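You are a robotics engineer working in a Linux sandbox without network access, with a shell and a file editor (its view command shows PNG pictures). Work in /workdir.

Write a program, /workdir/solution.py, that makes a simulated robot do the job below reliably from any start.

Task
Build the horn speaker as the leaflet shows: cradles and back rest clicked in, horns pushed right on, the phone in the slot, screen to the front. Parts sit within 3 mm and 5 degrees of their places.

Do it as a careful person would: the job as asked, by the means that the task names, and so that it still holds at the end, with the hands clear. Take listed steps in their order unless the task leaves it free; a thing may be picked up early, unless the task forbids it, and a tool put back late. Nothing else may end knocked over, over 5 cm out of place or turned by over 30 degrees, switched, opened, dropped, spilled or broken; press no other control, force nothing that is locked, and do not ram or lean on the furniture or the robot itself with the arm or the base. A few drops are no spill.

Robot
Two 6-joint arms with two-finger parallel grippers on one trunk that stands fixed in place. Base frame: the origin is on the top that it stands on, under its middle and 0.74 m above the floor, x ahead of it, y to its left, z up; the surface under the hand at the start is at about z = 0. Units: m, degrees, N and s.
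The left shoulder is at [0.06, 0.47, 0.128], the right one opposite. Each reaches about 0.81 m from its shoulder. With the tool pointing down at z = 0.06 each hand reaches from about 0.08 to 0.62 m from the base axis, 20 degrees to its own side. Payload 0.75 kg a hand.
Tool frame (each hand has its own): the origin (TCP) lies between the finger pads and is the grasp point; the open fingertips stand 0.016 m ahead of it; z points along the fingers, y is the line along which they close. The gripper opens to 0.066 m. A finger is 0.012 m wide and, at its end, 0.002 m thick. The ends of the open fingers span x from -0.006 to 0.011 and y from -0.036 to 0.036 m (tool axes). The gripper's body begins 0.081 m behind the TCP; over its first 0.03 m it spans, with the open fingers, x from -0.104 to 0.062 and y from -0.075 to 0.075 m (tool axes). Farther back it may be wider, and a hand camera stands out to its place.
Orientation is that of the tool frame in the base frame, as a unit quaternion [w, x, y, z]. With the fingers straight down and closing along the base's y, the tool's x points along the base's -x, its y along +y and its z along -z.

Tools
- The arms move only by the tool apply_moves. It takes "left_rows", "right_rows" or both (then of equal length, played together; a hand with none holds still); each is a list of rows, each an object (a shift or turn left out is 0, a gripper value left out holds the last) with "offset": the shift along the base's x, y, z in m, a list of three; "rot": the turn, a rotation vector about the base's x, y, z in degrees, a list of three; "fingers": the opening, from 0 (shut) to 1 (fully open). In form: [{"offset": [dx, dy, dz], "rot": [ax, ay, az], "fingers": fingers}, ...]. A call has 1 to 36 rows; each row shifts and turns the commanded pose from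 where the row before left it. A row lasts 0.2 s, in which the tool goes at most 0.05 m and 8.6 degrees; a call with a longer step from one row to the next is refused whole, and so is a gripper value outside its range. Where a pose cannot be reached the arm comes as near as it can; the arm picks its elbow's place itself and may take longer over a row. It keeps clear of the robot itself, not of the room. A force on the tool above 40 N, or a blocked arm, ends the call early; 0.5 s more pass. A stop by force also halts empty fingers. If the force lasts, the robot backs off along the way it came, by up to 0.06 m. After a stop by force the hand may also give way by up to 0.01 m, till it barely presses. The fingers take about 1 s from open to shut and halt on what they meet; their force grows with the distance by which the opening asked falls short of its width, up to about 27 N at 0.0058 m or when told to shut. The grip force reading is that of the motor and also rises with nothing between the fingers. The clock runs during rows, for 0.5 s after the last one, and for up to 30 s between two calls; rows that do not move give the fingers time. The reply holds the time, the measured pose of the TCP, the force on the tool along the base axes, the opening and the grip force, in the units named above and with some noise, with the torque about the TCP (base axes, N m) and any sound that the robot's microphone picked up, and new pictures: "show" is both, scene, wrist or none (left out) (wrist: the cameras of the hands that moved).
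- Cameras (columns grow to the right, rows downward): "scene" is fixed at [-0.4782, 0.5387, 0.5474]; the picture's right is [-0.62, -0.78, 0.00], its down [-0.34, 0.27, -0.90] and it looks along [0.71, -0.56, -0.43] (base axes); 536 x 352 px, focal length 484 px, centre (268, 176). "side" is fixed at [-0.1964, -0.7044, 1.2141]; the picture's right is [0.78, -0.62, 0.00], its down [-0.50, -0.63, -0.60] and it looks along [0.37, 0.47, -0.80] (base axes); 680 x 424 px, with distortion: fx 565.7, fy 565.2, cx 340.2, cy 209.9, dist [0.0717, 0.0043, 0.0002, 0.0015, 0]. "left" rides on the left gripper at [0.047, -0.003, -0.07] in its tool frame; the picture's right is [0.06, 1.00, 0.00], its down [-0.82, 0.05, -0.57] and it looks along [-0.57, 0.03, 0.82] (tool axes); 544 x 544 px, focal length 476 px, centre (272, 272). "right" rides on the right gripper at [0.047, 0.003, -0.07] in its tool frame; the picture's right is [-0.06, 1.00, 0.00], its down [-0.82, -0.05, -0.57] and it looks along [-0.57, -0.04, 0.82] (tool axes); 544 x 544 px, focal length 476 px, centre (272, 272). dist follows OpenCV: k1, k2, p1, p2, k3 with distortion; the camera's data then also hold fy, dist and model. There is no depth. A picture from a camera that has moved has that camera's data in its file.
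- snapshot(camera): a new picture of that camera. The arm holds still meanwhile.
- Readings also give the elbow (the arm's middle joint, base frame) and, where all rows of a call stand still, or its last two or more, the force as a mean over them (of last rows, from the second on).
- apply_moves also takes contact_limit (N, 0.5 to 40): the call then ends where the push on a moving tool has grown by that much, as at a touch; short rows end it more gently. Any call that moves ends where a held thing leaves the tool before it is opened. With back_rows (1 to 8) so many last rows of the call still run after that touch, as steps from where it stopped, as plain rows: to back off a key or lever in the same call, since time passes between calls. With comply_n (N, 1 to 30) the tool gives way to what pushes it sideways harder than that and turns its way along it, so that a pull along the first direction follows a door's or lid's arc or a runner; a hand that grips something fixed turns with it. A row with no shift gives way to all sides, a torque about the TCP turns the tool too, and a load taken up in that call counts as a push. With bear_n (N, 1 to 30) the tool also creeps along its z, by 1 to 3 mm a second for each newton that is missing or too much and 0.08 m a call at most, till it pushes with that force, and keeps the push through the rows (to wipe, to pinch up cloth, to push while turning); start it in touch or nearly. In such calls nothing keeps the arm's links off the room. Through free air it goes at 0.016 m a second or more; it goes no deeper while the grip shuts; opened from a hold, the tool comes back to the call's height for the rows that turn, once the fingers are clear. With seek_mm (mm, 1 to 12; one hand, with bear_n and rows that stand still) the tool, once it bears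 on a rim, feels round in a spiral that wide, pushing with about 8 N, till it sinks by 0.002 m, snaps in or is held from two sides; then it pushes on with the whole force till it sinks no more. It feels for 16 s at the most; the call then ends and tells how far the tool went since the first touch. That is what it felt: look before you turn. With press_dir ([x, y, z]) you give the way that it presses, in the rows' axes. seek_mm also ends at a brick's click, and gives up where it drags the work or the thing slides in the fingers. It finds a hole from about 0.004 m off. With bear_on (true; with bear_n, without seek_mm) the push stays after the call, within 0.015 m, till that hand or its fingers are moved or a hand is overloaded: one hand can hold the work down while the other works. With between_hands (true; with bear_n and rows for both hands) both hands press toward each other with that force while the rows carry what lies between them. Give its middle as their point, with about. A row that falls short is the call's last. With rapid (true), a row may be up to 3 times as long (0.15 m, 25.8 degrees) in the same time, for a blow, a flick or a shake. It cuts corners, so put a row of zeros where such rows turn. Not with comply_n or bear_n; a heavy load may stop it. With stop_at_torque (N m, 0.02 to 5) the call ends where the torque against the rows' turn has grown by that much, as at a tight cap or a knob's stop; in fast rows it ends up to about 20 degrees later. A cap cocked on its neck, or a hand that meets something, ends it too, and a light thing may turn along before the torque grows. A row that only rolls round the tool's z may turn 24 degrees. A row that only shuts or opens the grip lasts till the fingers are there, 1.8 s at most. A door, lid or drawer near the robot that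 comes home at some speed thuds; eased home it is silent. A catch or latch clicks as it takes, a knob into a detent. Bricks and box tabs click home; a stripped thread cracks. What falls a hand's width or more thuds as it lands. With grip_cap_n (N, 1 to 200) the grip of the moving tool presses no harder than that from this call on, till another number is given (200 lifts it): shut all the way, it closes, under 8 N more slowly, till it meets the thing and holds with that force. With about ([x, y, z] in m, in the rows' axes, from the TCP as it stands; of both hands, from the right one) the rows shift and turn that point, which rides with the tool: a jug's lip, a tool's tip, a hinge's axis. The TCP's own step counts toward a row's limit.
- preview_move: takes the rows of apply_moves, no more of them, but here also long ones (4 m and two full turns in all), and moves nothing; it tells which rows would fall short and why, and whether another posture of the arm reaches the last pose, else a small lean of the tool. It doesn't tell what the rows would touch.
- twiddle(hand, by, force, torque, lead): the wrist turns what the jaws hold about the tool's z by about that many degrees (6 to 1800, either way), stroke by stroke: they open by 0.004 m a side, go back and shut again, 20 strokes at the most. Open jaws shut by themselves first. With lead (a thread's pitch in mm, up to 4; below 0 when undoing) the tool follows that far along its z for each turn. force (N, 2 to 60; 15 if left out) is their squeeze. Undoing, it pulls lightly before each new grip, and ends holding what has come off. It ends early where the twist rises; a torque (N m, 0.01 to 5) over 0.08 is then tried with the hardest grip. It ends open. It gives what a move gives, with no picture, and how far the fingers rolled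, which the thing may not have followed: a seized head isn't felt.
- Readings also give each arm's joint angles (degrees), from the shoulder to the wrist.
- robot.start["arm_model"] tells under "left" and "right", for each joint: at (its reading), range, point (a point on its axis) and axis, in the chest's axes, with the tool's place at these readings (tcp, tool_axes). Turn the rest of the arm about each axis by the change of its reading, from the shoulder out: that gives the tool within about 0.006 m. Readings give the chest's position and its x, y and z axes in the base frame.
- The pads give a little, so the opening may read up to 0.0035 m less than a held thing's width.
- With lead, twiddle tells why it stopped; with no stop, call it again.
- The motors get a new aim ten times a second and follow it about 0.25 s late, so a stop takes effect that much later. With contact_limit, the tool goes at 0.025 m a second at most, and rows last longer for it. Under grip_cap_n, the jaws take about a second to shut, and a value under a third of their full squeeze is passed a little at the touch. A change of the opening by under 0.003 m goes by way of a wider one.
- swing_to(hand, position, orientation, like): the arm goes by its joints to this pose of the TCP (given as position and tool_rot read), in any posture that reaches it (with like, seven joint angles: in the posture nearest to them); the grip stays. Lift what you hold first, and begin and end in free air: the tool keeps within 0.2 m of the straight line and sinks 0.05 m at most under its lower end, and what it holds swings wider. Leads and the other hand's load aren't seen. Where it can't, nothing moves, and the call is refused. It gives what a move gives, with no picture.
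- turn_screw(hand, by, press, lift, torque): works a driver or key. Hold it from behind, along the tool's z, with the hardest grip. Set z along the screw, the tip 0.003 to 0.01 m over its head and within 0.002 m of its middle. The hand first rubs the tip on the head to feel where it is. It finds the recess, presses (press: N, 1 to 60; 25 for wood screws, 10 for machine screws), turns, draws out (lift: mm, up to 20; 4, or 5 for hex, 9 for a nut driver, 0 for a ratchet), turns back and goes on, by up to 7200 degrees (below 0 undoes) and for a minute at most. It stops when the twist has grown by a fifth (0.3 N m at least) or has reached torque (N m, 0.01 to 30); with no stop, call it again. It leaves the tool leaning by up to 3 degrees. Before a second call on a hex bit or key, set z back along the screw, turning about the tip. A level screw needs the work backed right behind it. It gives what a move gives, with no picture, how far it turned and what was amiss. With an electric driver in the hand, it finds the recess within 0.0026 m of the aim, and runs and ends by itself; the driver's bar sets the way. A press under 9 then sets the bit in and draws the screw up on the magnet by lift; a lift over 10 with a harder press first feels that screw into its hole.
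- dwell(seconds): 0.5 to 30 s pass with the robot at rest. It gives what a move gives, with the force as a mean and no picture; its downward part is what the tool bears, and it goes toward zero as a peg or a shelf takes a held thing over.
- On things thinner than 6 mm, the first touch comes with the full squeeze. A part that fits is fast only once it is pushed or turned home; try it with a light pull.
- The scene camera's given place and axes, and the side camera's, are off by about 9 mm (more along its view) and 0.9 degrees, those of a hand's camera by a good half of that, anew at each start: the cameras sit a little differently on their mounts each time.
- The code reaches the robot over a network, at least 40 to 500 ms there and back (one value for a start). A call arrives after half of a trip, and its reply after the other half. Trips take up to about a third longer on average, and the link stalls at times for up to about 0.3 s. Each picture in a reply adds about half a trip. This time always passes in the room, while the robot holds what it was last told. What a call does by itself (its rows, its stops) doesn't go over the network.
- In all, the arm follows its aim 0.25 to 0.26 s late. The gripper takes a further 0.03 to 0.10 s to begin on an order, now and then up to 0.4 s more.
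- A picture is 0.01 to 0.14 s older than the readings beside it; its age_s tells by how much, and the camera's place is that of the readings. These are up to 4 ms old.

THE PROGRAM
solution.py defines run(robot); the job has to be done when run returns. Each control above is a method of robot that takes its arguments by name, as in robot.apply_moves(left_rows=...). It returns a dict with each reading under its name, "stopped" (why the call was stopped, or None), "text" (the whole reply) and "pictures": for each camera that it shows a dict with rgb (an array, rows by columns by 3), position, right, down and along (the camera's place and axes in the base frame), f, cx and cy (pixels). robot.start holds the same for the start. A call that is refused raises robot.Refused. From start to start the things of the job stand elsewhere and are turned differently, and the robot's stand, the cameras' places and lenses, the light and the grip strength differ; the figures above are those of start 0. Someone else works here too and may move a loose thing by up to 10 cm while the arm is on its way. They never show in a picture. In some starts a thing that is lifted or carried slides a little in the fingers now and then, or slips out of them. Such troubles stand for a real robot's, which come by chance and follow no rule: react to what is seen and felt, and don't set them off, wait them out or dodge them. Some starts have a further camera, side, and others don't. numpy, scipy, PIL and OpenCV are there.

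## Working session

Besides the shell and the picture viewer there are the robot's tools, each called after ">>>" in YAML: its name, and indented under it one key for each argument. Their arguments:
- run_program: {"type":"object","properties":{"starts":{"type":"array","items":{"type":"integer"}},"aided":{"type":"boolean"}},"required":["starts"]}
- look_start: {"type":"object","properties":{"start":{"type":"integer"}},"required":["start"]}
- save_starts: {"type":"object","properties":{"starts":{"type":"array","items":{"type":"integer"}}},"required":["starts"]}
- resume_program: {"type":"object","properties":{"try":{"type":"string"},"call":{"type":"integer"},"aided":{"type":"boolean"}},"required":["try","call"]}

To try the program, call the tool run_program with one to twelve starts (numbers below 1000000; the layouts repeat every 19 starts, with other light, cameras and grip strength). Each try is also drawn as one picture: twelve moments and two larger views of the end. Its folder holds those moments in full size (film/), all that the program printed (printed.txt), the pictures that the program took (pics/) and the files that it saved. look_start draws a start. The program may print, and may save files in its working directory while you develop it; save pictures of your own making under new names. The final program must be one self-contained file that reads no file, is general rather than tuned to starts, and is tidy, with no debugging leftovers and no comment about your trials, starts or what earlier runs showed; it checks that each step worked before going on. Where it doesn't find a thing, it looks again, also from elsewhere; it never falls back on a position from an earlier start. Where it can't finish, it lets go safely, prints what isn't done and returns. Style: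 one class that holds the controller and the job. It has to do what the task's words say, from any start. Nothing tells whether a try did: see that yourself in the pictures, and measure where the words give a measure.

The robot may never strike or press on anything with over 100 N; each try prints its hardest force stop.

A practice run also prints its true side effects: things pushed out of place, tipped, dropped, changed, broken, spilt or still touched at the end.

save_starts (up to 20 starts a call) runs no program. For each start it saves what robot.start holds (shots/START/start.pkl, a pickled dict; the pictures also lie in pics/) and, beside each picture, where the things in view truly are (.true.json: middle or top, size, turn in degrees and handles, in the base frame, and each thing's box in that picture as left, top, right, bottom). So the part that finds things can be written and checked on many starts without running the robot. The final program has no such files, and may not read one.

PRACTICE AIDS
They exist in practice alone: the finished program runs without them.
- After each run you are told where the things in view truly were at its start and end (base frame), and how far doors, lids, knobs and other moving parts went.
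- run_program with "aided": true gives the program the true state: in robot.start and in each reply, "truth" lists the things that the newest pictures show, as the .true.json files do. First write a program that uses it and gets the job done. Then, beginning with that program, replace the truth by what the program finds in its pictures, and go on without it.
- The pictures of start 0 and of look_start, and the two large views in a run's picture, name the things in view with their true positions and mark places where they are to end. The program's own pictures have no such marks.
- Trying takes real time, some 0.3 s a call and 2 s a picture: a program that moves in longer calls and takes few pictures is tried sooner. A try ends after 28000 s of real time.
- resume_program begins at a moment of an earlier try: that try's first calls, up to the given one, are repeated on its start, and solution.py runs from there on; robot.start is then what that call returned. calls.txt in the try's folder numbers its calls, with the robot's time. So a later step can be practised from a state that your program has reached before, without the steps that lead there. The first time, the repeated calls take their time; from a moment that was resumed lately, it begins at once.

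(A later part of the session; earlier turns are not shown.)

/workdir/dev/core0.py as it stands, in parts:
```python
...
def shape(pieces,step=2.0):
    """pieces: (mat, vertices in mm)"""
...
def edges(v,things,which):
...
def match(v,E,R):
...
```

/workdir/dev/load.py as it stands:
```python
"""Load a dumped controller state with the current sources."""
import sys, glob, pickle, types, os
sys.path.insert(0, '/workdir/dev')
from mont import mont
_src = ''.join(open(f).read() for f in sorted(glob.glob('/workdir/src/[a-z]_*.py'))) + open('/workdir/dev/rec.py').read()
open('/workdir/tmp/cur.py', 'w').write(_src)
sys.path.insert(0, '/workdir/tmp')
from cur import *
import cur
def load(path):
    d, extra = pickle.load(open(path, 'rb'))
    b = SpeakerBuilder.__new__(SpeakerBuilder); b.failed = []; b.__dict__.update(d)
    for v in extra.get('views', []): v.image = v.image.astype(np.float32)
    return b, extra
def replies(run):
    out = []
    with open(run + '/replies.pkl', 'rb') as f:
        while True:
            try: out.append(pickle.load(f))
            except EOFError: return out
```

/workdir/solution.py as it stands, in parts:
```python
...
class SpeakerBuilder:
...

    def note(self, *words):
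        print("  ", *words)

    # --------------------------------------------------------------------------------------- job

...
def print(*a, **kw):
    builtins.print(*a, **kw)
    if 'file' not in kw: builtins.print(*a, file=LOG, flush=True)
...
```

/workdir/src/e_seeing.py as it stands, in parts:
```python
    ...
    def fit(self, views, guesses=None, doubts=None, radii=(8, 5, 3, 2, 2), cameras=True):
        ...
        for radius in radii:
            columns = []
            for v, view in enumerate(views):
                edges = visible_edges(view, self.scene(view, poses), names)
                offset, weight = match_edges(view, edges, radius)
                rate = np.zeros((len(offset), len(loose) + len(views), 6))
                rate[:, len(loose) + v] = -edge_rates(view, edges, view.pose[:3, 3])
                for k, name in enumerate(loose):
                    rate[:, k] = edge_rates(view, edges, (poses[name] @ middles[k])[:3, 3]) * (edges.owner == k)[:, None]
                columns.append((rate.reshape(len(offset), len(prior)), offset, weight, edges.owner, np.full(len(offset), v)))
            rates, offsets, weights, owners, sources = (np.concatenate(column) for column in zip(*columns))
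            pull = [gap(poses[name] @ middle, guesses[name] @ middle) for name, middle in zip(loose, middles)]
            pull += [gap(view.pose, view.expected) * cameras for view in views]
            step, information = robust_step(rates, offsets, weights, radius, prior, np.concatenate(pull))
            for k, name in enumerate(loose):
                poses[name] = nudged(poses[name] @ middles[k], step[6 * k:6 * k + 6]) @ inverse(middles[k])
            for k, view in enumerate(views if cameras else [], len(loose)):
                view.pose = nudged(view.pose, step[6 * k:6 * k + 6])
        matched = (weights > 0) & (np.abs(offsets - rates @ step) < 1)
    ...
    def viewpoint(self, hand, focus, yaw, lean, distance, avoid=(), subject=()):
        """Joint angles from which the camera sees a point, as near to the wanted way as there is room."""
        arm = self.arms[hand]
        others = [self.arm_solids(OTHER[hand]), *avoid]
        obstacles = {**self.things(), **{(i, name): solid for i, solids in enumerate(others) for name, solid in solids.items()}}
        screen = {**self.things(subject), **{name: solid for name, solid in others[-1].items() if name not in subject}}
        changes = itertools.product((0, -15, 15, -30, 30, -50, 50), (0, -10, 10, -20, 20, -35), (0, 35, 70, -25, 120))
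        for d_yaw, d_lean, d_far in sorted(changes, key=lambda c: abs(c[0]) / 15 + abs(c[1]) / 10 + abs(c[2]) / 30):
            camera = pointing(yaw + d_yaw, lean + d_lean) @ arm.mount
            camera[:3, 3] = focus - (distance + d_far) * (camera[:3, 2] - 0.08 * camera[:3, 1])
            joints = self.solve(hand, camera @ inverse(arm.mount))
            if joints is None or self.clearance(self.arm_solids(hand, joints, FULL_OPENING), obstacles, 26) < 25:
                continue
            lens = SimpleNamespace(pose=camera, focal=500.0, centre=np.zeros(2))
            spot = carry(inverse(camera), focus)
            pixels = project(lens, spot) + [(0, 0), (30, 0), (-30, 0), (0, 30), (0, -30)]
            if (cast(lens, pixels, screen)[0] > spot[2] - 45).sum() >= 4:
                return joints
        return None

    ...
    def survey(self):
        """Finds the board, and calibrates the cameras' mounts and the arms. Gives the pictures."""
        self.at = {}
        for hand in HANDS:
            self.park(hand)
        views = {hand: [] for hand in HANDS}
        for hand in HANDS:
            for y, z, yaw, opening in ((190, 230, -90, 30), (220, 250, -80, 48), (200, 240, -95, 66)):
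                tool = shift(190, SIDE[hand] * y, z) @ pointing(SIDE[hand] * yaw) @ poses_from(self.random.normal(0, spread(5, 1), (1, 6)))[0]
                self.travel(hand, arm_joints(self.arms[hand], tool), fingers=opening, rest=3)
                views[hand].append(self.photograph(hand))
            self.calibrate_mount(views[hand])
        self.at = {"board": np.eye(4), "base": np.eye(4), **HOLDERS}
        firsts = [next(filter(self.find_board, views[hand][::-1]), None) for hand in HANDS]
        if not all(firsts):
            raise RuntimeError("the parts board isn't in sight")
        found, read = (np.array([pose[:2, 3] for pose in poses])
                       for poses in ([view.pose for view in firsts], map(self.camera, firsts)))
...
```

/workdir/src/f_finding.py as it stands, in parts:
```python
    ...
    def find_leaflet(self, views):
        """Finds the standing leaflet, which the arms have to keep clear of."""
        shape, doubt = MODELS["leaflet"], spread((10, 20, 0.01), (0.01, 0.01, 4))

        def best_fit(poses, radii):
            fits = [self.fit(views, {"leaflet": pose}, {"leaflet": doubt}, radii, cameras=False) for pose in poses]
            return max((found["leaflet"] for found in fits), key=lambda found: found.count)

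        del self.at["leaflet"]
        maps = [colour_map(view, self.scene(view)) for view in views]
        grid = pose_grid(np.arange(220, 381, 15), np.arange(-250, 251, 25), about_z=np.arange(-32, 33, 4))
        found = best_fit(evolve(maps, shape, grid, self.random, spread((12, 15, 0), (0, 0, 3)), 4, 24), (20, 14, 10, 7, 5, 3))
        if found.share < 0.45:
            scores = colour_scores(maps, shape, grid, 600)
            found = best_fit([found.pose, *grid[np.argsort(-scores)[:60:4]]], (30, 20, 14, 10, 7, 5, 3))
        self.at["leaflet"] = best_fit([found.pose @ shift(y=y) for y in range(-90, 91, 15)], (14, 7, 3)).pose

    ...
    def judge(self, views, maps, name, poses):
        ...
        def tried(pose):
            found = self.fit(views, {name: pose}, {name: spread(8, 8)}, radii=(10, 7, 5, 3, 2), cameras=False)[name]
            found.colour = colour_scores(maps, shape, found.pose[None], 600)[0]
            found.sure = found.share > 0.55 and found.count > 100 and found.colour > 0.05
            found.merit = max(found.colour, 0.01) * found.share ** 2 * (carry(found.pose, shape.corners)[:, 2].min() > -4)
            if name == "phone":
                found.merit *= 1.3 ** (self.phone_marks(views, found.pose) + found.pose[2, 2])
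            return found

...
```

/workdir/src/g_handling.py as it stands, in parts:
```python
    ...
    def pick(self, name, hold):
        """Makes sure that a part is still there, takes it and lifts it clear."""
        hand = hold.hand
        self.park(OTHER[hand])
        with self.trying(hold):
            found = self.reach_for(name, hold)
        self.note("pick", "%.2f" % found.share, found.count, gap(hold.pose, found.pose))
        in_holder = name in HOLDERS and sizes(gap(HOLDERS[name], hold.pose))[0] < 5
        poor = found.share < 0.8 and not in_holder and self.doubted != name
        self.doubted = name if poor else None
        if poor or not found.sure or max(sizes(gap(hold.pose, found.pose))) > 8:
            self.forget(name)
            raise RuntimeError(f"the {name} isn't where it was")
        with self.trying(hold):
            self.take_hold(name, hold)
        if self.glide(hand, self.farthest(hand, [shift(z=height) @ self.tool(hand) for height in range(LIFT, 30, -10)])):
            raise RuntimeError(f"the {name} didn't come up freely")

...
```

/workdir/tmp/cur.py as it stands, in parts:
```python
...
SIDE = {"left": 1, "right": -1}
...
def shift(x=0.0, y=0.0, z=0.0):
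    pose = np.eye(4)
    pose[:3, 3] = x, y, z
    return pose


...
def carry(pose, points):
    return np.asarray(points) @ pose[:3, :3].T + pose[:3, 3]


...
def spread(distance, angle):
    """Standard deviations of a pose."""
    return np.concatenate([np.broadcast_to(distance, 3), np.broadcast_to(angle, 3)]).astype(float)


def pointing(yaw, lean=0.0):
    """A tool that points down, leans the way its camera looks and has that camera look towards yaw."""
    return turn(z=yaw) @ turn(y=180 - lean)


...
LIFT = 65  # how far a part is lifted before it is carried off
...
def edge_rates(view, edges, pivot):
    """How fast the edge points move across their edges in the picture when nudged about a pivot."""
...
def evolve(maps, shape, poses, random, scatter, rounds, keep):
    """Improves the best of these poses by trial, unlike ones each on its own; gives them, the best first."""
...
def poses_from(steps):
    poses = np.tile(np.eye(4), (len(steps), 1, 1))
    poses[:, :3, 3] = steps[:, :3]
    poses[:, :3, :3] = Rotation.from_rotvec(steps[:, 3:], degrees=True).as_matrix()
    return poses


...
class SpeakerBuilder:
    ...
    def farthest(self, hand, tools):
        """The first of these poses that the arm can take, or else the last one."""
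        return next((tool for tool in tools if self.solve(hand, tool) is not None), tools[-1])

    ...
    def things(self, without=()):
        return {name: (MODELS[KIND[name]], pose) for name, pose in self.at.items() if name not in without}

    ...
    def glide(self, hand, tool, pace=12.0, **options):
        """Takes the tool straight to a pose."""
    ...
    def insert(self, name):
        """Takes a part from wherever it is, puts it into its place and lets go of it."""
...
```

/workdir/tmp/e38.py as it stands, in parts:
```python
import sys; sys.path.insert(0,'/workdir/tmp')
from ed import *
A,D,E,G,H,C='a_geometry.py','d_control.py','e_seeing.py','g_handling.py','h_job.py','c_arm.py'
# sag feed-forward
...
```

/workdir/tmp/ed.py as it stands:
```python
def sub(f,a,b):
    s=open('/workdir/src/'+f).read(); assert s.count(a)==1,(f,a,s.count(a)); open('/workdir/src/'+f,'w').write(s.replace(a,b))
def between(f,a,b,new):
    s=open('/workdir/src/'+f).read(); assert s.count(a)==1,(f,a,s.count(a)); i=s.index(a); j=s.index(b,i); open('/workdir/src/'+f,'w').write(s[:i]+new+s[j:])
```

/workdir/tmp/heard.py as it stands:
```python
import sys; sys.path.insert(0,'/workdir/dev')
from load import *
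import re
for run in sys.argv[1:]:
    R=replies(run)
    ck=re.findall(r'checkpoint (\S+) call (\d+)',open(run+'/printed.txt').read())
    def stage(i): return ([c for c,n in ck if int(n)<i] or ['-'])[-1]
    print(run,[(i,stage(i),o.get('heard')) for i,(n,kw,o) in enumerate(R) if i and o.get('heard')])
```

View /workdir/runs/036_start55/film.png

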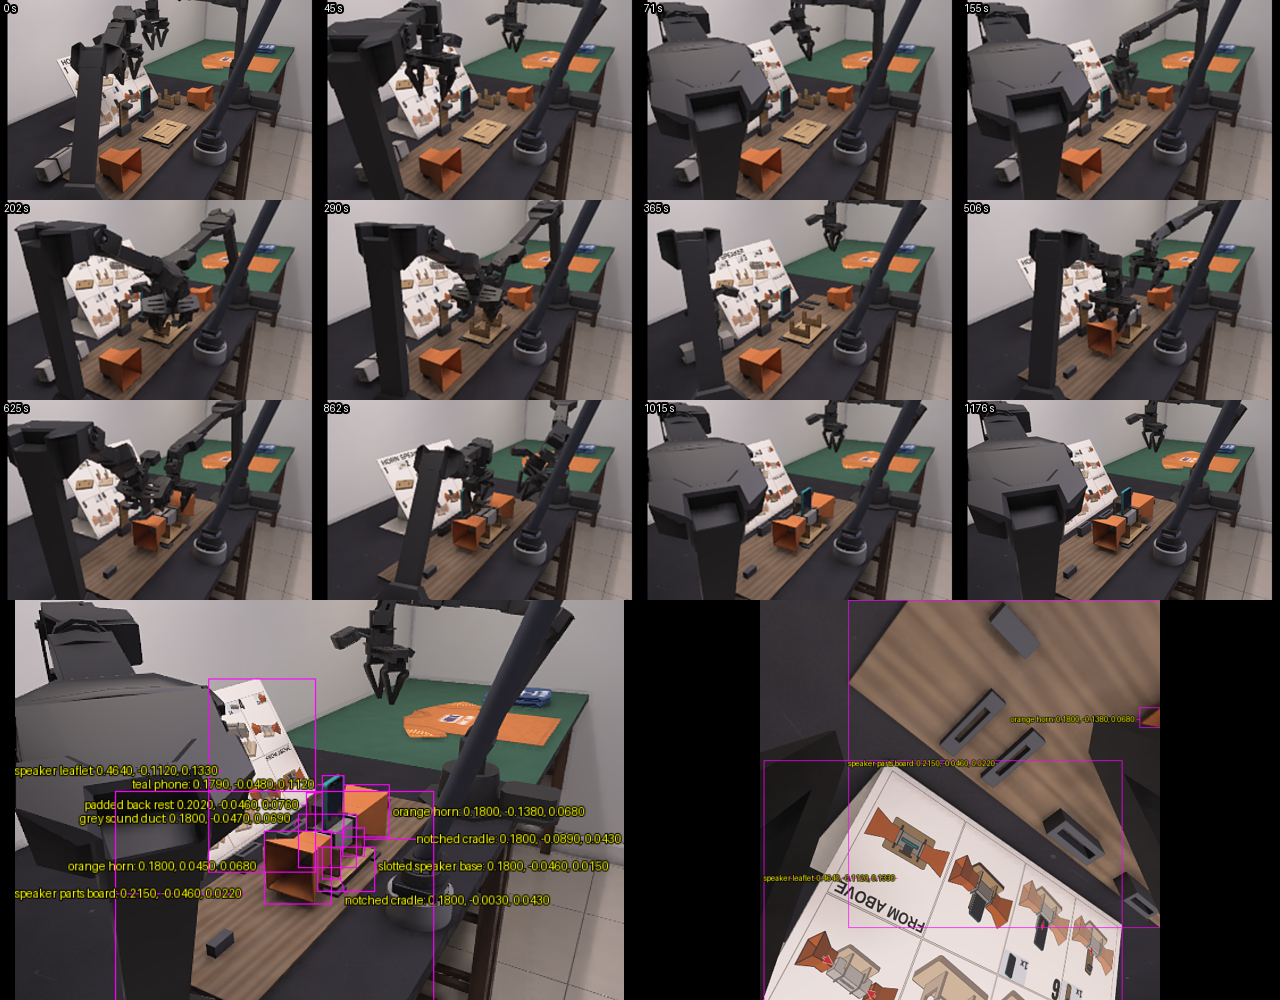

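```bash
cd /workdir && python3 tmp/heard.py runs/036_* 2>&1 | cut -c1-160
cat > dev/strip.py <<'EOF'
import re
s=open('/workdir/solution.py').read()
s=s.replace('''
    def note(self, *words):
        print("  ", *words)
''','')
s=''.join(l for l in s.splitlines(True) if not re.match(r'\s*(self\.note\(|g0 = )',l))
open('/workdir/solution.py','w').write(s)
EOF
cat > dev/lint.py <<'EOF'
import ast,re,sys
s=open('/workdir/solution.py').read(); t=ast.parse(s)
for i,l in enumerate(s.splitlines(),1):
    if len(l)>120: print('long',i,len(l),l.strip()[:70])
    if l!=l.rstrip(): print('trail',i)
words=re.findall(r'\w+',s)
from collections import Counter
c=Counter(words)
for n in ast.walk(t):
    if isinstance(n,(ast.FunctionDef,)):
        if c[n.name]<2 and n.name not in('run','__init__'): print('unused def',n.name)
        st={x.id for x in ast.walk(n) if isinstance(x,ast.Name) and isinstance(x.ctx,ast.Store)}
        ld={x.id for x in ast.walk(n) if isinstance(x,ast.Name) and isinstance(x.ctx,ast.Load)}
        for v in st-ld-{'_'}: print('unused local',n.name,v)
        for a in n.args.args:
            if a.arg not in ld and a.arg!='self': print('unused arg',n.name,a.arg)
for n in t.body:
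    if isinstance(n,ast.Assign):
        for x in ast.walk(n.targets[0]):
            if isinstance(x,ast.Name) and c[x.id]<2: print('unused global',x.id)
import builtins,symtable
g={x.id for n in t.body if isinstance(n,ast.Assign) for x in ast.walk(n.targets[0]) if isinstance(x,ast.Name)}|{n.name for n in t.body if isinstance(n,(ast.FunctionDef,ast.ClassDef))}|{(a.asname or a.name) for n in t.body if isinstance(n,(ast.Import,ast.ImportFrom)) for a in n.names}
def walk(tb):
    for sy in tb.get_symbols():
        if sy.is_global() and sy.is_referenced() and sy.get_name() not in g and not hasattr(builtins,sy.get_name()): print('undefined',tb.get_name(),sy.get_name())
    for ch in tb.get_children(): walk(ch)
walk(symtable.symtable(s,'s','exec'))
meths={n.name for n in ast.walk(t) if isinstance(n,ast.FunctionDef)}|set(re.findall(r'self\.(\w+)(?:\[\w+\])?(?: =|,.* =)',s))
for m in set(re.findall(r'self\.(\w+)',s))-meths: print('unknown attr',m)
print(len(s.splitlines()),'lines')
EOF
cat > build.sh <<'EOF'
#!/bin/bash
cd /workdir; cat src/[a-z]_*.py > solution.py
for t in "$@"; do cat $t >> solution.py; done
[ $# = 0 ] && python3 dev/strip.py && python3 dev/lint.py
python3 -c "compile(open('solution.py').read(),'solution.py','exec')"
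EOF
./build.sh; cat src/b_vision.py
```

```text
runs/036_start19 [(49, '-', 'snap'), (81, '-', 'snap'), (84, '-', 'pop'), (114, '-', 'snap'), (118, '-', 'pop'), (119, '-', 'pop'), (203, '-', 'snap'), (223, '-
runs/036_start28 [(49, '-', 'snap'), (80, '-', 'snap'), (109, '-', 'pop'), (111, '-', 'pop, snap'), (196, '-', 'pop'), (197, '-', 'snap'), (218, '-', 'snap'), (
runs/036_start30 [(50, '-', 'snap'), (80, '-', 'snap'), (111, '-', 'pop'), (113, '-', 'snap'), (114, '-', 'pop'), (154, '-', 'pop'), (209, '-', 'snap'), (231, '
runs/036_start39 [(74, '-', 'snap'), (108, '-', 'snap'), (137, '-', 'pop'), (142, '-', 'snap'), (143, '-', 'pop'), (144, '-', 'pop'), (185, '-', 'snap'), (226, 
runs/036_start47 [(47, '-', 'snap'), (75, '-', 'snap'), (107, '-', 'pop, pop'), (108, '-', 'snap'), (149, '-', 'pop'), (256, '-', 'snap, snap'), (286, '-', 'sna
runs/036_start48 [(50, '-', 'snap'), (83, '-', 'snap'), (128, '-', 'pop'), (164, '-', 'pop'), (239, '-', 'snap, snap'), (266, '-', 'snap')]
runs/036_start49 [(51, '-', 'snap'), (80, '-', 'snap'), (118, '-', 'pop, pop'), (162, '-', 'snap'), (224, '-', 'pop'), (265, '-', 'snap, snap'), (291, '-', 'sna
runs/036_start52 [(52, '-', 'snap'), (88, '-', 'snap'), (121, '-', 'pop'), (125, '-', 'snap'), (166, '-', 'pop'), (167, '-', 'pop'), (170, '-', 'snap'), (210, '
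runs/036_start54 [(53, '-', 'snap'), (56, '-', 'pop'), (87, '-', 'snap'), (121, '-', 'snap'), (161, '-', 'pop'), (163, '-', 'pop'), (238, '-', 'snap'), (245, '-
runs/036_start55 [(67, '-', 'snap'), (98, '-', 'snap'), (140, '-', 'pop, pop'), (143, '-', 'snap'), (145, '-', 'snap'), (178, '-', 'pop'), (193, '-', 'snap'), (
runs/036_start56 [(50, '-', 'snap'), (56, '-', 'pop'), (86, '-', 'snap'), (120, '-', 'snap'), (157, '-', 'pop, pop'), (249, '-', 'snap'), (251, '-', 'pop'), (29
runs/036_start57 [(52, '-', 'snap'), (58, '-', 'pop'), (86, '-', 'snap'), (119, '-', 'pop'), (203, '-', 'snap'), (224, '-', 'pop'), (239, '-', 'snap'), (241, '-
long 1062 121 rate[:, k] = edge_rates(view, edges, (poses[name] @ middles[k])[:3, 3]
long 1063 125 columns.append((rate.reshape(len(offset), len(prior)), offset, weight,
long 1226 128 obstacles = {**self.things(), **{(i, name): solid for i, solids in enu
long 1261 142 tool = shift(190, SIDE[hand] * y, z) @ pointing(SIDE[hand] * yaw) @ po
long 1307 126 found = best_fit(evolve(maps, shape, grid, self.random, spread((12, 15
long 1335 122 found.merit = max(found.colour, 0.01) * found.share ** 2 * (carry(foun
long 1579 121 if self.glide(hand, self.farthest(hand, [shift(z=height) @ self.tool(h
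undefined top index
undefined top name
undefined top a
undefined top b
undefined top radius
undefined top top
undefined top angle
undefined top kind
undefined top count
undefined top half
undefined top x
undefined top y
undefined top axis
undefined top grasp
2092 lines
# --------------------------------------------------------------------------------------- vision

def project(view, points):
    """Pixels of points given in the camera's frame."""
    return points[..., :2] / np.maximum(points[..., 2:], 1e-3) * view.focal + view.centre


def sample(image, pixels):
    flat = pixels.reshape(-1, 2).astype(np.float32)
    padded = np.vstack([flat, np.zeros((-len(flat) % 1000 + 1000, 2), np.float32)]).reshape(-1, 1000, 2)
    values = cv2.remap(image, padded, None, cv2.INTER_LINEAR, borderMode=cv2.BORDER_REPLICATE)
    return values.reshape(-1, image.shape[2])[:len(flat)].reshape(*pixels.shape[:-1], image.shape[2])


def cast(view, pixels, scene):
    """Depth, stuff and normal of what the scene, a dict of (model, pose), shows at these pixels."""
    rays = np.c_[(pixels - view.centre) / view.focal, np.ones(len(pixels))]
    depth = np.full(len(pixels), 1e4)
    stuff = np.full(len(pixels), STUFF["table"])
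    normal = np.tile((0.0, 0.0, 1.0), (len(pixels), 1))
    for shape, pose in scene.values():
        to_camera = inverse(view.pose) @ pose
        eye, ways = inverse(to_camera)[:3, 3], rays @ to_camera[:3, :3]
        for solid in shape.solids:
            corners = carry(to_camera, solid.corners)
            if corners[:, 2].max() < 5:
                continue
            spots = project(view, corners)
            index = np.flatnonzero(((pixels >= spots.min(0)) & (pixels <= spots.max(0))).all(1)
                                   | (corners[:, 2].min() < 5))
            if not len(index):
                continue
            slope = ways[index] @ solid.planes[:, :3].T + 1e-12
            reach = -(solid.planes[:, :3] @ eye + solid.planes[:, 3]) / slope
            entries = np.where(slope < 0, reach, -np.inf)
            entry = entries.max(1)
            hit = (entry > 0) & (entry < depth[index]) & (entry <= np.where(slope > 0, reach, np.inf).min(1))
            index = index[hit]
            plane = entries[hit].argmax(1)
            depth[index], stuff[index] = entry[hit], solid.stuffs[plane]
            normal[index] = solid.planes[plane, :3] @ pose[:3, :3].T
    return depth, stuff, normal


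def expected_tone(stuff, upward):
    """The colour of a face, which is the darker the less its normal points up."""
    return TONES[stuff] + np.log(0.5 + 0.5 * np.clip(upward, -0.3, 1))[..., None] * np.float32((1, 0, 0))


def visible_edges(view, scene, names):
    """Points on the edges of the named things that the view shows, and the step of colour at each."""
    found = []
    for owner, name in enumerate(names):
        shape, pose = scene[name]
        to_camera = inverse(view.pose) @ pose
        local = carry(to_camera, shape.points)
        pixels = project(view, local)
        along = project(view, local + shape.ways @ to_camera[:3, :3].T) - pixels
        length = np.linalg.norm(along, axis=1)
        keep = (local[:, 2] > 20) & ((pixels > 4) & (pixels < view.size - 5)).all(1)
        keep &= length * local[:, 2] > 0.25 * view.focal
        found.append((np.full(keep.sum(), owner), carry(pose, shape.points[keep]), pixels[keep],
                      along[keep, ::-1] * (-1, 1) / length[keep, None], local[keep, 2]))
    owner, points, pixels, across, depth = (np.concatenate(column) for column in zip(*found))
    seen = np.flatnonzero(cast(view, pixels, scene)[0] > depth - 0.5)
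    sides = np.vstack([pixels[seen] + 1.5 * across[seen], pixels[seen] - 1.5 * across[seen]])
    side_depth, stuff, normal = (x.reshape(2, len(seen), *x.shape[1:]) for x in cast(view, sides, scene))
    tint = expected_tone(stuff, normal[..., 2]) @ np.linalg.inv(TO_TONE)
    keep = (stuff[0] != stuff[1]) | ((normal[0] * normal[1]).sum(1) < 0.85)
    keep &= (side_depth > depth[seen] - np.where(stuff == STUFF["robot"], 0, 12)).all(0)
    seen = seen[keep]
    return SimpleNamespace(owner=owner[seen], points=points[seen], pixels=pixels[seen],
                           across=across[seen], step=(tint[0] - tint[1])[keep])


def response(change, step):
    """How well a change of colour matches the expected step; any change counts where that is faint."""
    strength = np.linalg.norm(step, axis=-1)
    signed = (change * step).sum(-1) / (strength + 1e-6)
    return np.where(strength > 0.5, signed, 0.7 * np.linalg.norm(change, axis=-1))


def match_edges(view, edges, radius):
    """For each edge point the distance across to the picture's likeliest edge, and a weight."""
    offsets = np.arange(-radius - 2, radius + 2.01, 0.5)
    line = edges.pixels[:, None] + offsets[:, None] * edges.across[:, None]
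    along = 1.5 * edges.across[:, None, ::-1] * (-1, 1)
    colour = sum(sample(view.image, line + k * along) for k in (-1, 0, 1)) / 3
    slope = response(colour[:, 4:] - colour[:, :-4], edges.step[:, None])
    contrast = (slope / ((colour[:, 4:] + colour[:, :-4]).mean(-1) / 2 + 15)).clip(0)[:, 1:-1]
    peak = (slope[:, 1:-1] >= slope[:, :-2]) & (slope[:, 1:-1] > slope[:, 2:])
    weight = peak * contrast / (contrast + 0.2)
    offsets = offsets[3:-3]
    best = (weight * np.exp(-0.7 * (offsets / radius) ** 2)).argmax(1)
    rows = np.arange(len(best))
    before, top, after = (slope[rows, best + k] for k in range(3))
    weight = weight[rows, best] * (weight[rows, best] > 0.2)
    offset = offsets[best] + 0.25 * (before - after) / np.minimum(before - 2 * top + after, -1e-6)
    return offset * (weight > 0), weight


def edge_rates(view, edges, pivot):
    """How fast the edge points move across their edges in the picture when nudged about a pivot."""
    local = carry(inverse(view.pose), edges.points)
    depth = local[:, 2:]
    rate = np.c_[edges.across, -(edges.across * local[:, :2]).sum(1, keepdims=True) / depth] * view.focal / depth
    rate = rate @ view.pose[:3, :3].T
    return np.c_[rate, np.cross(edges.points - pivot, rate) * RAD]


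def robust_step(rates, offsets, weights, radius, prior, pull):
    """The step that best explains the offsets, outliers aside, and its information matrix."""
    step = np.zeros(len(prior))
    for _ in range(5):
        weighted = rates.T * (weights / (1 + ((offsets - rates @ step) / (0.25 * radius)) ** 2))
        information = weighted @ rates
        step = np.linalg.solve(information + np.diag(prior), weighted @ offsets + prior * pull)
    return step, information


def template_scores(view, edges, poses, blur=2.0):
    """How well the edges lie on the picture's for each of these poses of theirs in the camera's frame."""
    smooth = cv2.GaussianBlur(np.log(view.image + 8), (0, 0), blur)
    slopes = np.dstack([cv2.Sobel(smooth, -1, 1, 0), cv2.Sobel(smooth, -1, 0, 1)]) * blur / 3
    pick = np.random.default_rng(0).permutation(len(edges.points))[:250]
    points, across, step = (x[pick].astype(np.float32) for x in (edges.points, edges.across, edges.step))
    scores = []
    for batch in np.array_split(poses.astype(np.float32), len(poses) // 1000 + 1):
        pixels = np.rint(project(view, points @ batch[:, :3, :3].transpose(0, 2, 1) + batch[:, None, :3, 3]))
        inside = ((pixels >= 0) & (pixels < view.size)).all(-1)
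        pixels = np.clip(pixels, 0, view.size - 1).astype(int)
        slope = slopes[pixels[..., 1], pixels[..., 0]]
        fit = response(slope[..., :3] * across[:, :1] + slope[..., 3:] * across[:, 1:], step).clip(0)
        scores.append((inside * fit / (fit + 0.3)).sum(1) / max(len(points), 1))
    return np.concatenate(scores)


def misfit(tone, expected, dimmer=0.25):
    """How badly colours agree with the expected ones; they may lie in shadow by about dimmer."""
    off = tone - expected
    tolerance = 0.045 + 0.15 * np.abs(expected[..., 1:])
    square = (off[..., 0] / np.where(off[..., 0] < 0, dimmer, 0.22)) ** 2 + ((off[..., 1:] / tolerance) ** 2).sum(-1)
    return 1.5 * np.log1p(square / 3)


def colour_map(view, scene, cell=4):
    """For a grid of pixels: their colour, how badly the known scene explains it, and that scene's depth."""
    columns, rows = view.size // cell
    pixels = (np.dstack(np.meshgrid(np.arange(columns), np.arange(rows))).reshape(-1, 2) + 0.5) * cell - 0.5
    depth, stuff, normal = cast(view, pixels, scene)
    tone = np.log(cv2.resize(view.image, (columns, rows), interpolation=cv2.INTER_AREA) + 8).reshape(-1, 3) @ TO_TONE
    board = stuff == STUFF["board"]
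    tone -= np.median(tone[board], 0) if board.sum() > 100 else np.median(tone, 0) - TONES[STUFF["table"]]
    rays = np.c_[(pixels - view.centre) / view.focal, np.ones(len(pixels))] @ view.pose[:3, :3].T
    ground = view.pose[:2, 3] + rays[:, :2] * view.pose[2, 3] / np.maximum(-rays[:, 2:], 1e-3)
    beyond = (stuff == STUFF["table"]) & ~((ground > (-240, -520)) & (ground < (390, 520))).all(1)
    cost = misfit(tone, expected_tone(stuff, normal[:, 2]), 0.45)
    cost = np.minimum(cost, misfit(tone, expected_tone(STUFF["robot"], np.zeros(1)), 0.45) + 0.7)
    cost = np.where(beyond | (stuff == STUFF["paper"]) | (stuff == STUFF["screen"]), np.minimum(cost, 0.8), cost)
    cost = cv2.erode(cost.reshape(rows, columns), np.ones((2, 2)))
    depth = cv2.erode(depth.reshape(rows, columns), np.ones((3, 3)))
    layers = np.dstack([tone.reshape(rows, columns, 3), cost, depth]).astype(np.float32)
    return SimpleNamespace(view=view, cell=cell, layers=np.pad(layers, ((1, 1), (1, 1), (0, 0))))


def colours_at(colours, points):
    """What a colour map holds where points, given in the camera's frame, appear; and if it can show them."""
    limits = np.array(colours.layers.shape[1::-1]) - 1
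    cells = np.clip((project(colours.view, points) + 0.5) / colours.cell + 1, 0, limits).astype(int)
    found = colours.layers[cells[:, 1], cells[:, 0]]
    return found, (points[:, 2] > 20) & (points[:, 2] < found[:, 4] + 3)


def colour_scores(maps, shape, poses, count):
    """How much better the pictures' colours are explained with the solid at each of these poses."""
    skin, scores = shape.skin[:count], np.zeros(len(poses))
    for first in range(0, len(poses), 500):
        batch = poses[first:first + 500].astype(np.float32)
        expected = expected_tone(skin[:, 6].astype(int), batch[:, 2, :3] @ skin[:, 3:6].T)
        for colours in maps:
            seen = inverse(colours.view.pose).astype(np.float32) @ batch
            turned = seen[:, :3, :3].transpose(0, 2, 1)
            points = skin[:, :3] @ turned + seen[:, None, :3, 3]
            facing = -(points * (skin[:, 3:6] @ turned)).sum(-1) / np.maximum(points[..., 2], 20)
            pose, dot = np.nonzero(facing > 0)
            found, shown = colours_at(colours, points[pose, dot])
            gain = (found[:, 3] - misfit(found[:, :3], expected[pose, dot])) * facing[pose, dot]
            scores[first:first + 500] += np.bincount(pose, gain * shown, len(batch)) / len(skin)
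    return scores


def stances(shape):
    """The turns in which a solid can rest on a level surface."""
    hull = ConvexHull(shape.corners)
    triangles = shape.corners[hull.simplices]
    areas = np.linalg.norm(np.cross(*(triangles[:, 1:] - triangles[:, :1]).transpose(1, 0, 2)), axis=1) / 2
    normals = []
    for normal in hull.equations[np.argsort(-areas)[:(areas > 80).sum()], :3]:
        if all(normal @ other < 0.98 for other in normals):
            normals.append(normal)
    return np.array([Rotation.align_vectors([(0, 0, -1)], [normal])[0].as_matrix() for normal in normals])


def proposals(maps, shape, random, count=6000):
    """Poses of a solid that cover places where the pictures show its colour unexplained."""
    points = random.uniform((-200, -500, 2), (370, 500, 70), (150000, 3))
    main = np.bincount(shape.skin[:, 6].astype(int)).argmax()
    evidence = np.zeros(len(points))
    for colours in maps:
        found, shown = colours_at(colours, carry(inverse(colours.view.pose), points))
        evidence += shown * (found[:, 3] - np.minimum(*(misfit(found[:, :3], expected_tone(main, np.float32(up)))
                                                        for up in (0, 1))))
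    weights = np.clip(evidence, 0.01, None) ** 3
    points = points[random.choice(len(points), count, p=weights / weights.sum())]
    poses = poses_from(random.uniform(-1, 1, (count, 6)) * (0, 0, 0, 0, 0, 180))
    poses[:, :3, :3] = poses[:, :3, :3] @ random.choice(stances(shape), count)
    poses[:, :3, 3] = points - np.einsum("nij,nj->ni", poses[:, :3, :3], random.choice(shape.skin[:, :3], count))
    lowest = (poses[:, 2, :3] @ shape.corners.T).min(1) + poses[:, 2, 3]
    poses[:, 2, 3] += np.where((lowest < 0) | (random.random(count) < 0.6), random.choice((0, 9), count) - lowest, 0)
    return poses


def evolve(maps, shape, poses, random, scatter, rounds, keep):
    """Improves the best of these poses by trial, unlike ones each on its own; gives them, the best first."""
    middle = shift(*shape.middle)
    probes = np.c_[shape.skin[:8, :3], np.ones(8)].T
    for count in np.linspace(80, 400, rounds + 1).astype(int):
        lowest = (poses[:, 2, :3] @ shape.corners.T).min(1) + poses[:, 2, 3]
        scores = colour_scores(maps, shape, poses, count) - 0.05 * np.clip(-lowest - 3, 0, None)
        spots, best = poses @ probes, []
        while len(best) < keep and np.isfinite(scores.max()):
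            best.append(scores.argmax())
            scores[np.linalg.norm(spots - spots[best[-1]], axis=1).mean(1) < 20] = -np.inf
        leaders = poses[best]
        steps = poses_from(random.normal(0, scatter, (1200, 6)) * random.uniform(0.2, 1, (1200, 1)))
        tries = leaders[np.arange(1200) % len(best)] @ middle
        tries[:, :3, :3] = steps[:, :3, :3] @ tries[:, :3, :3]
        tries[:, :3, 3] += steps[:, :3, 3]
        poses = np.vstack([leaders, tries @ inverse(middle)])
        scatter, keep = 0.8 * scatter, max(4, int(0.7 * keep))
    return leaders


def pose_grid(x=(0,), y=(0,), z=(0,), about_x=(0,), about_y=(0,), about_z=(0,)):
    return poses_from(np.array(list(itertools.product(x, y, z, about_x, about_y, about_z)), float))


def poses_from(steps):
    poses = np.tile(np.eye(4), (len(steps), 1, 1))
    poses[:, :3, 3] = steps[:, :3]
    poses[:, :3, :3] = Rotation.from_rotvec(steps[:, 3:], degrees=True).as_matrix()
    return poses
```

```bash
cd /workdir && cat > tmp/e39.py <<'EOF'
import sys; sys.path.insert(0,'/workdir/tmp')
from ed import *
sub('e_seeing.py','''                    rate[:, k] = edge_rates(view, edges, (poses[name] @ middles[k])[:3, 3]) * (edges.owner == k)[:, None]
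                columns.append((rate.reshape(len(offset), len(prior)), offset, weight, edges.owner, np.full(len(offset), v)))
''','''                    pivot = (poses[name] @ middles[k])[:3, 3]
                    rate[:, k] = edge_rates(view, edges, pivot) * (edges.owner == k)[:, None]
                rate = rate.reshape(len(offset), len(prior))
                columns.append((rate, offset, weight, edges.owner, np.full(len(offset), v)))
''')
sub('e_seeing.py','''        obstacles = {**self.things(), **{(i, name): solid for i, solids in enumerate(others) for name, solid in solids.items()}}
''','''        obstacles = {(i, name): solid
                     for i, solids in enumerate([self.things(), *others]) for name, solid in solids.items()}
''')
sub('e_seeing.py','''                tool = shift(190, SIDE[hand] * y, z) @ pointing(SIDE[hand] * yaw) @ poses_from(self.random.normal(0, spread(5, 1), (1, 6)))[0]
''','''                variation = poses_from(self.random.normal(0, spread(5, 1), (1, 6)))[0]  # a second survey differs
                tool = shift(190, SIDE[hand] * y, z) @ pointing(SIDE[hand] * yaw) @ variation
''')
sub('f_finding.py','''        found = best_fit(evolve(maps, shape, grid, self.random, spread((12, 15, 0), (0, 0, 3)), 4, 24), (20, 14, 10, 7, 5, 3))
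''','''        likeliest = evolve(maps, shape, grid, self.random, spread((12, 15, 0), (0, 0, 3)), 4, 24)
        found = best_fit(likeliest, (20, 14, 10, 7, 5, 3))
''')
sub('f_finding.py','''            found.merit = max(found.colour, 0.01) * found.share ** 2 * (carry(found.pose, shape.corners)[:, 2].min() > -4)
''','''            above_table = carry(found.pose, shape.corners)[:, 2].min() > -4
            found.merit = max(found.colour, 0.01) * found.share ** 2 * above_table
''')
sub('g_handling.py','''        if self.glide(hand, self.farthest(hand, [shift(z=height) @ self.tool(hand) for height in range(LIFT, 30, -10)])):
''','''        lifted = [shift(z=height) @ self.tool(hand) for height in range(LIFT, 30, -10)]
        if self.glide(hand, self.farthest(hand, lifted)):
''')
EOF
python3 tmp/e39.py && sed -i 's/^    for sy in tb.get_symbols():/    for sy in tb.get_symbols() if tb.get_name()!="top" else ():/' dev/lint.py && ./build.sh && ./build.sh dev/rec.py dev/t1.py; grep -h "Trying\|STOP\|SHORT\|HEARD" runs/036_*/notes.txt | sort | uniq -c; grep -h "present" runs/036_*/notes.txt | awk '{print}' | python3 -c "
import sys,re
for l in sys.stdin:
    m=re.findall(r'\[([^\]]*)\]',l); g=[float(x) for x in m[0].split()]
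    if max(map(abs,g[3:]))>9: print(l.strip())
"
```

```text
2099 lines
      1    STOP 36 stopped in row 8 (right hand): the held thing left the tool; the commanded pose is now the measured 
      1 Trying again: the back rest didn't go into its place.
      2 Trying again: the duct isn't where it was.
      1 Trying again: the left cradle slipped out of the fingers.
      2 Trying again: the right horn isn't where it was.
```

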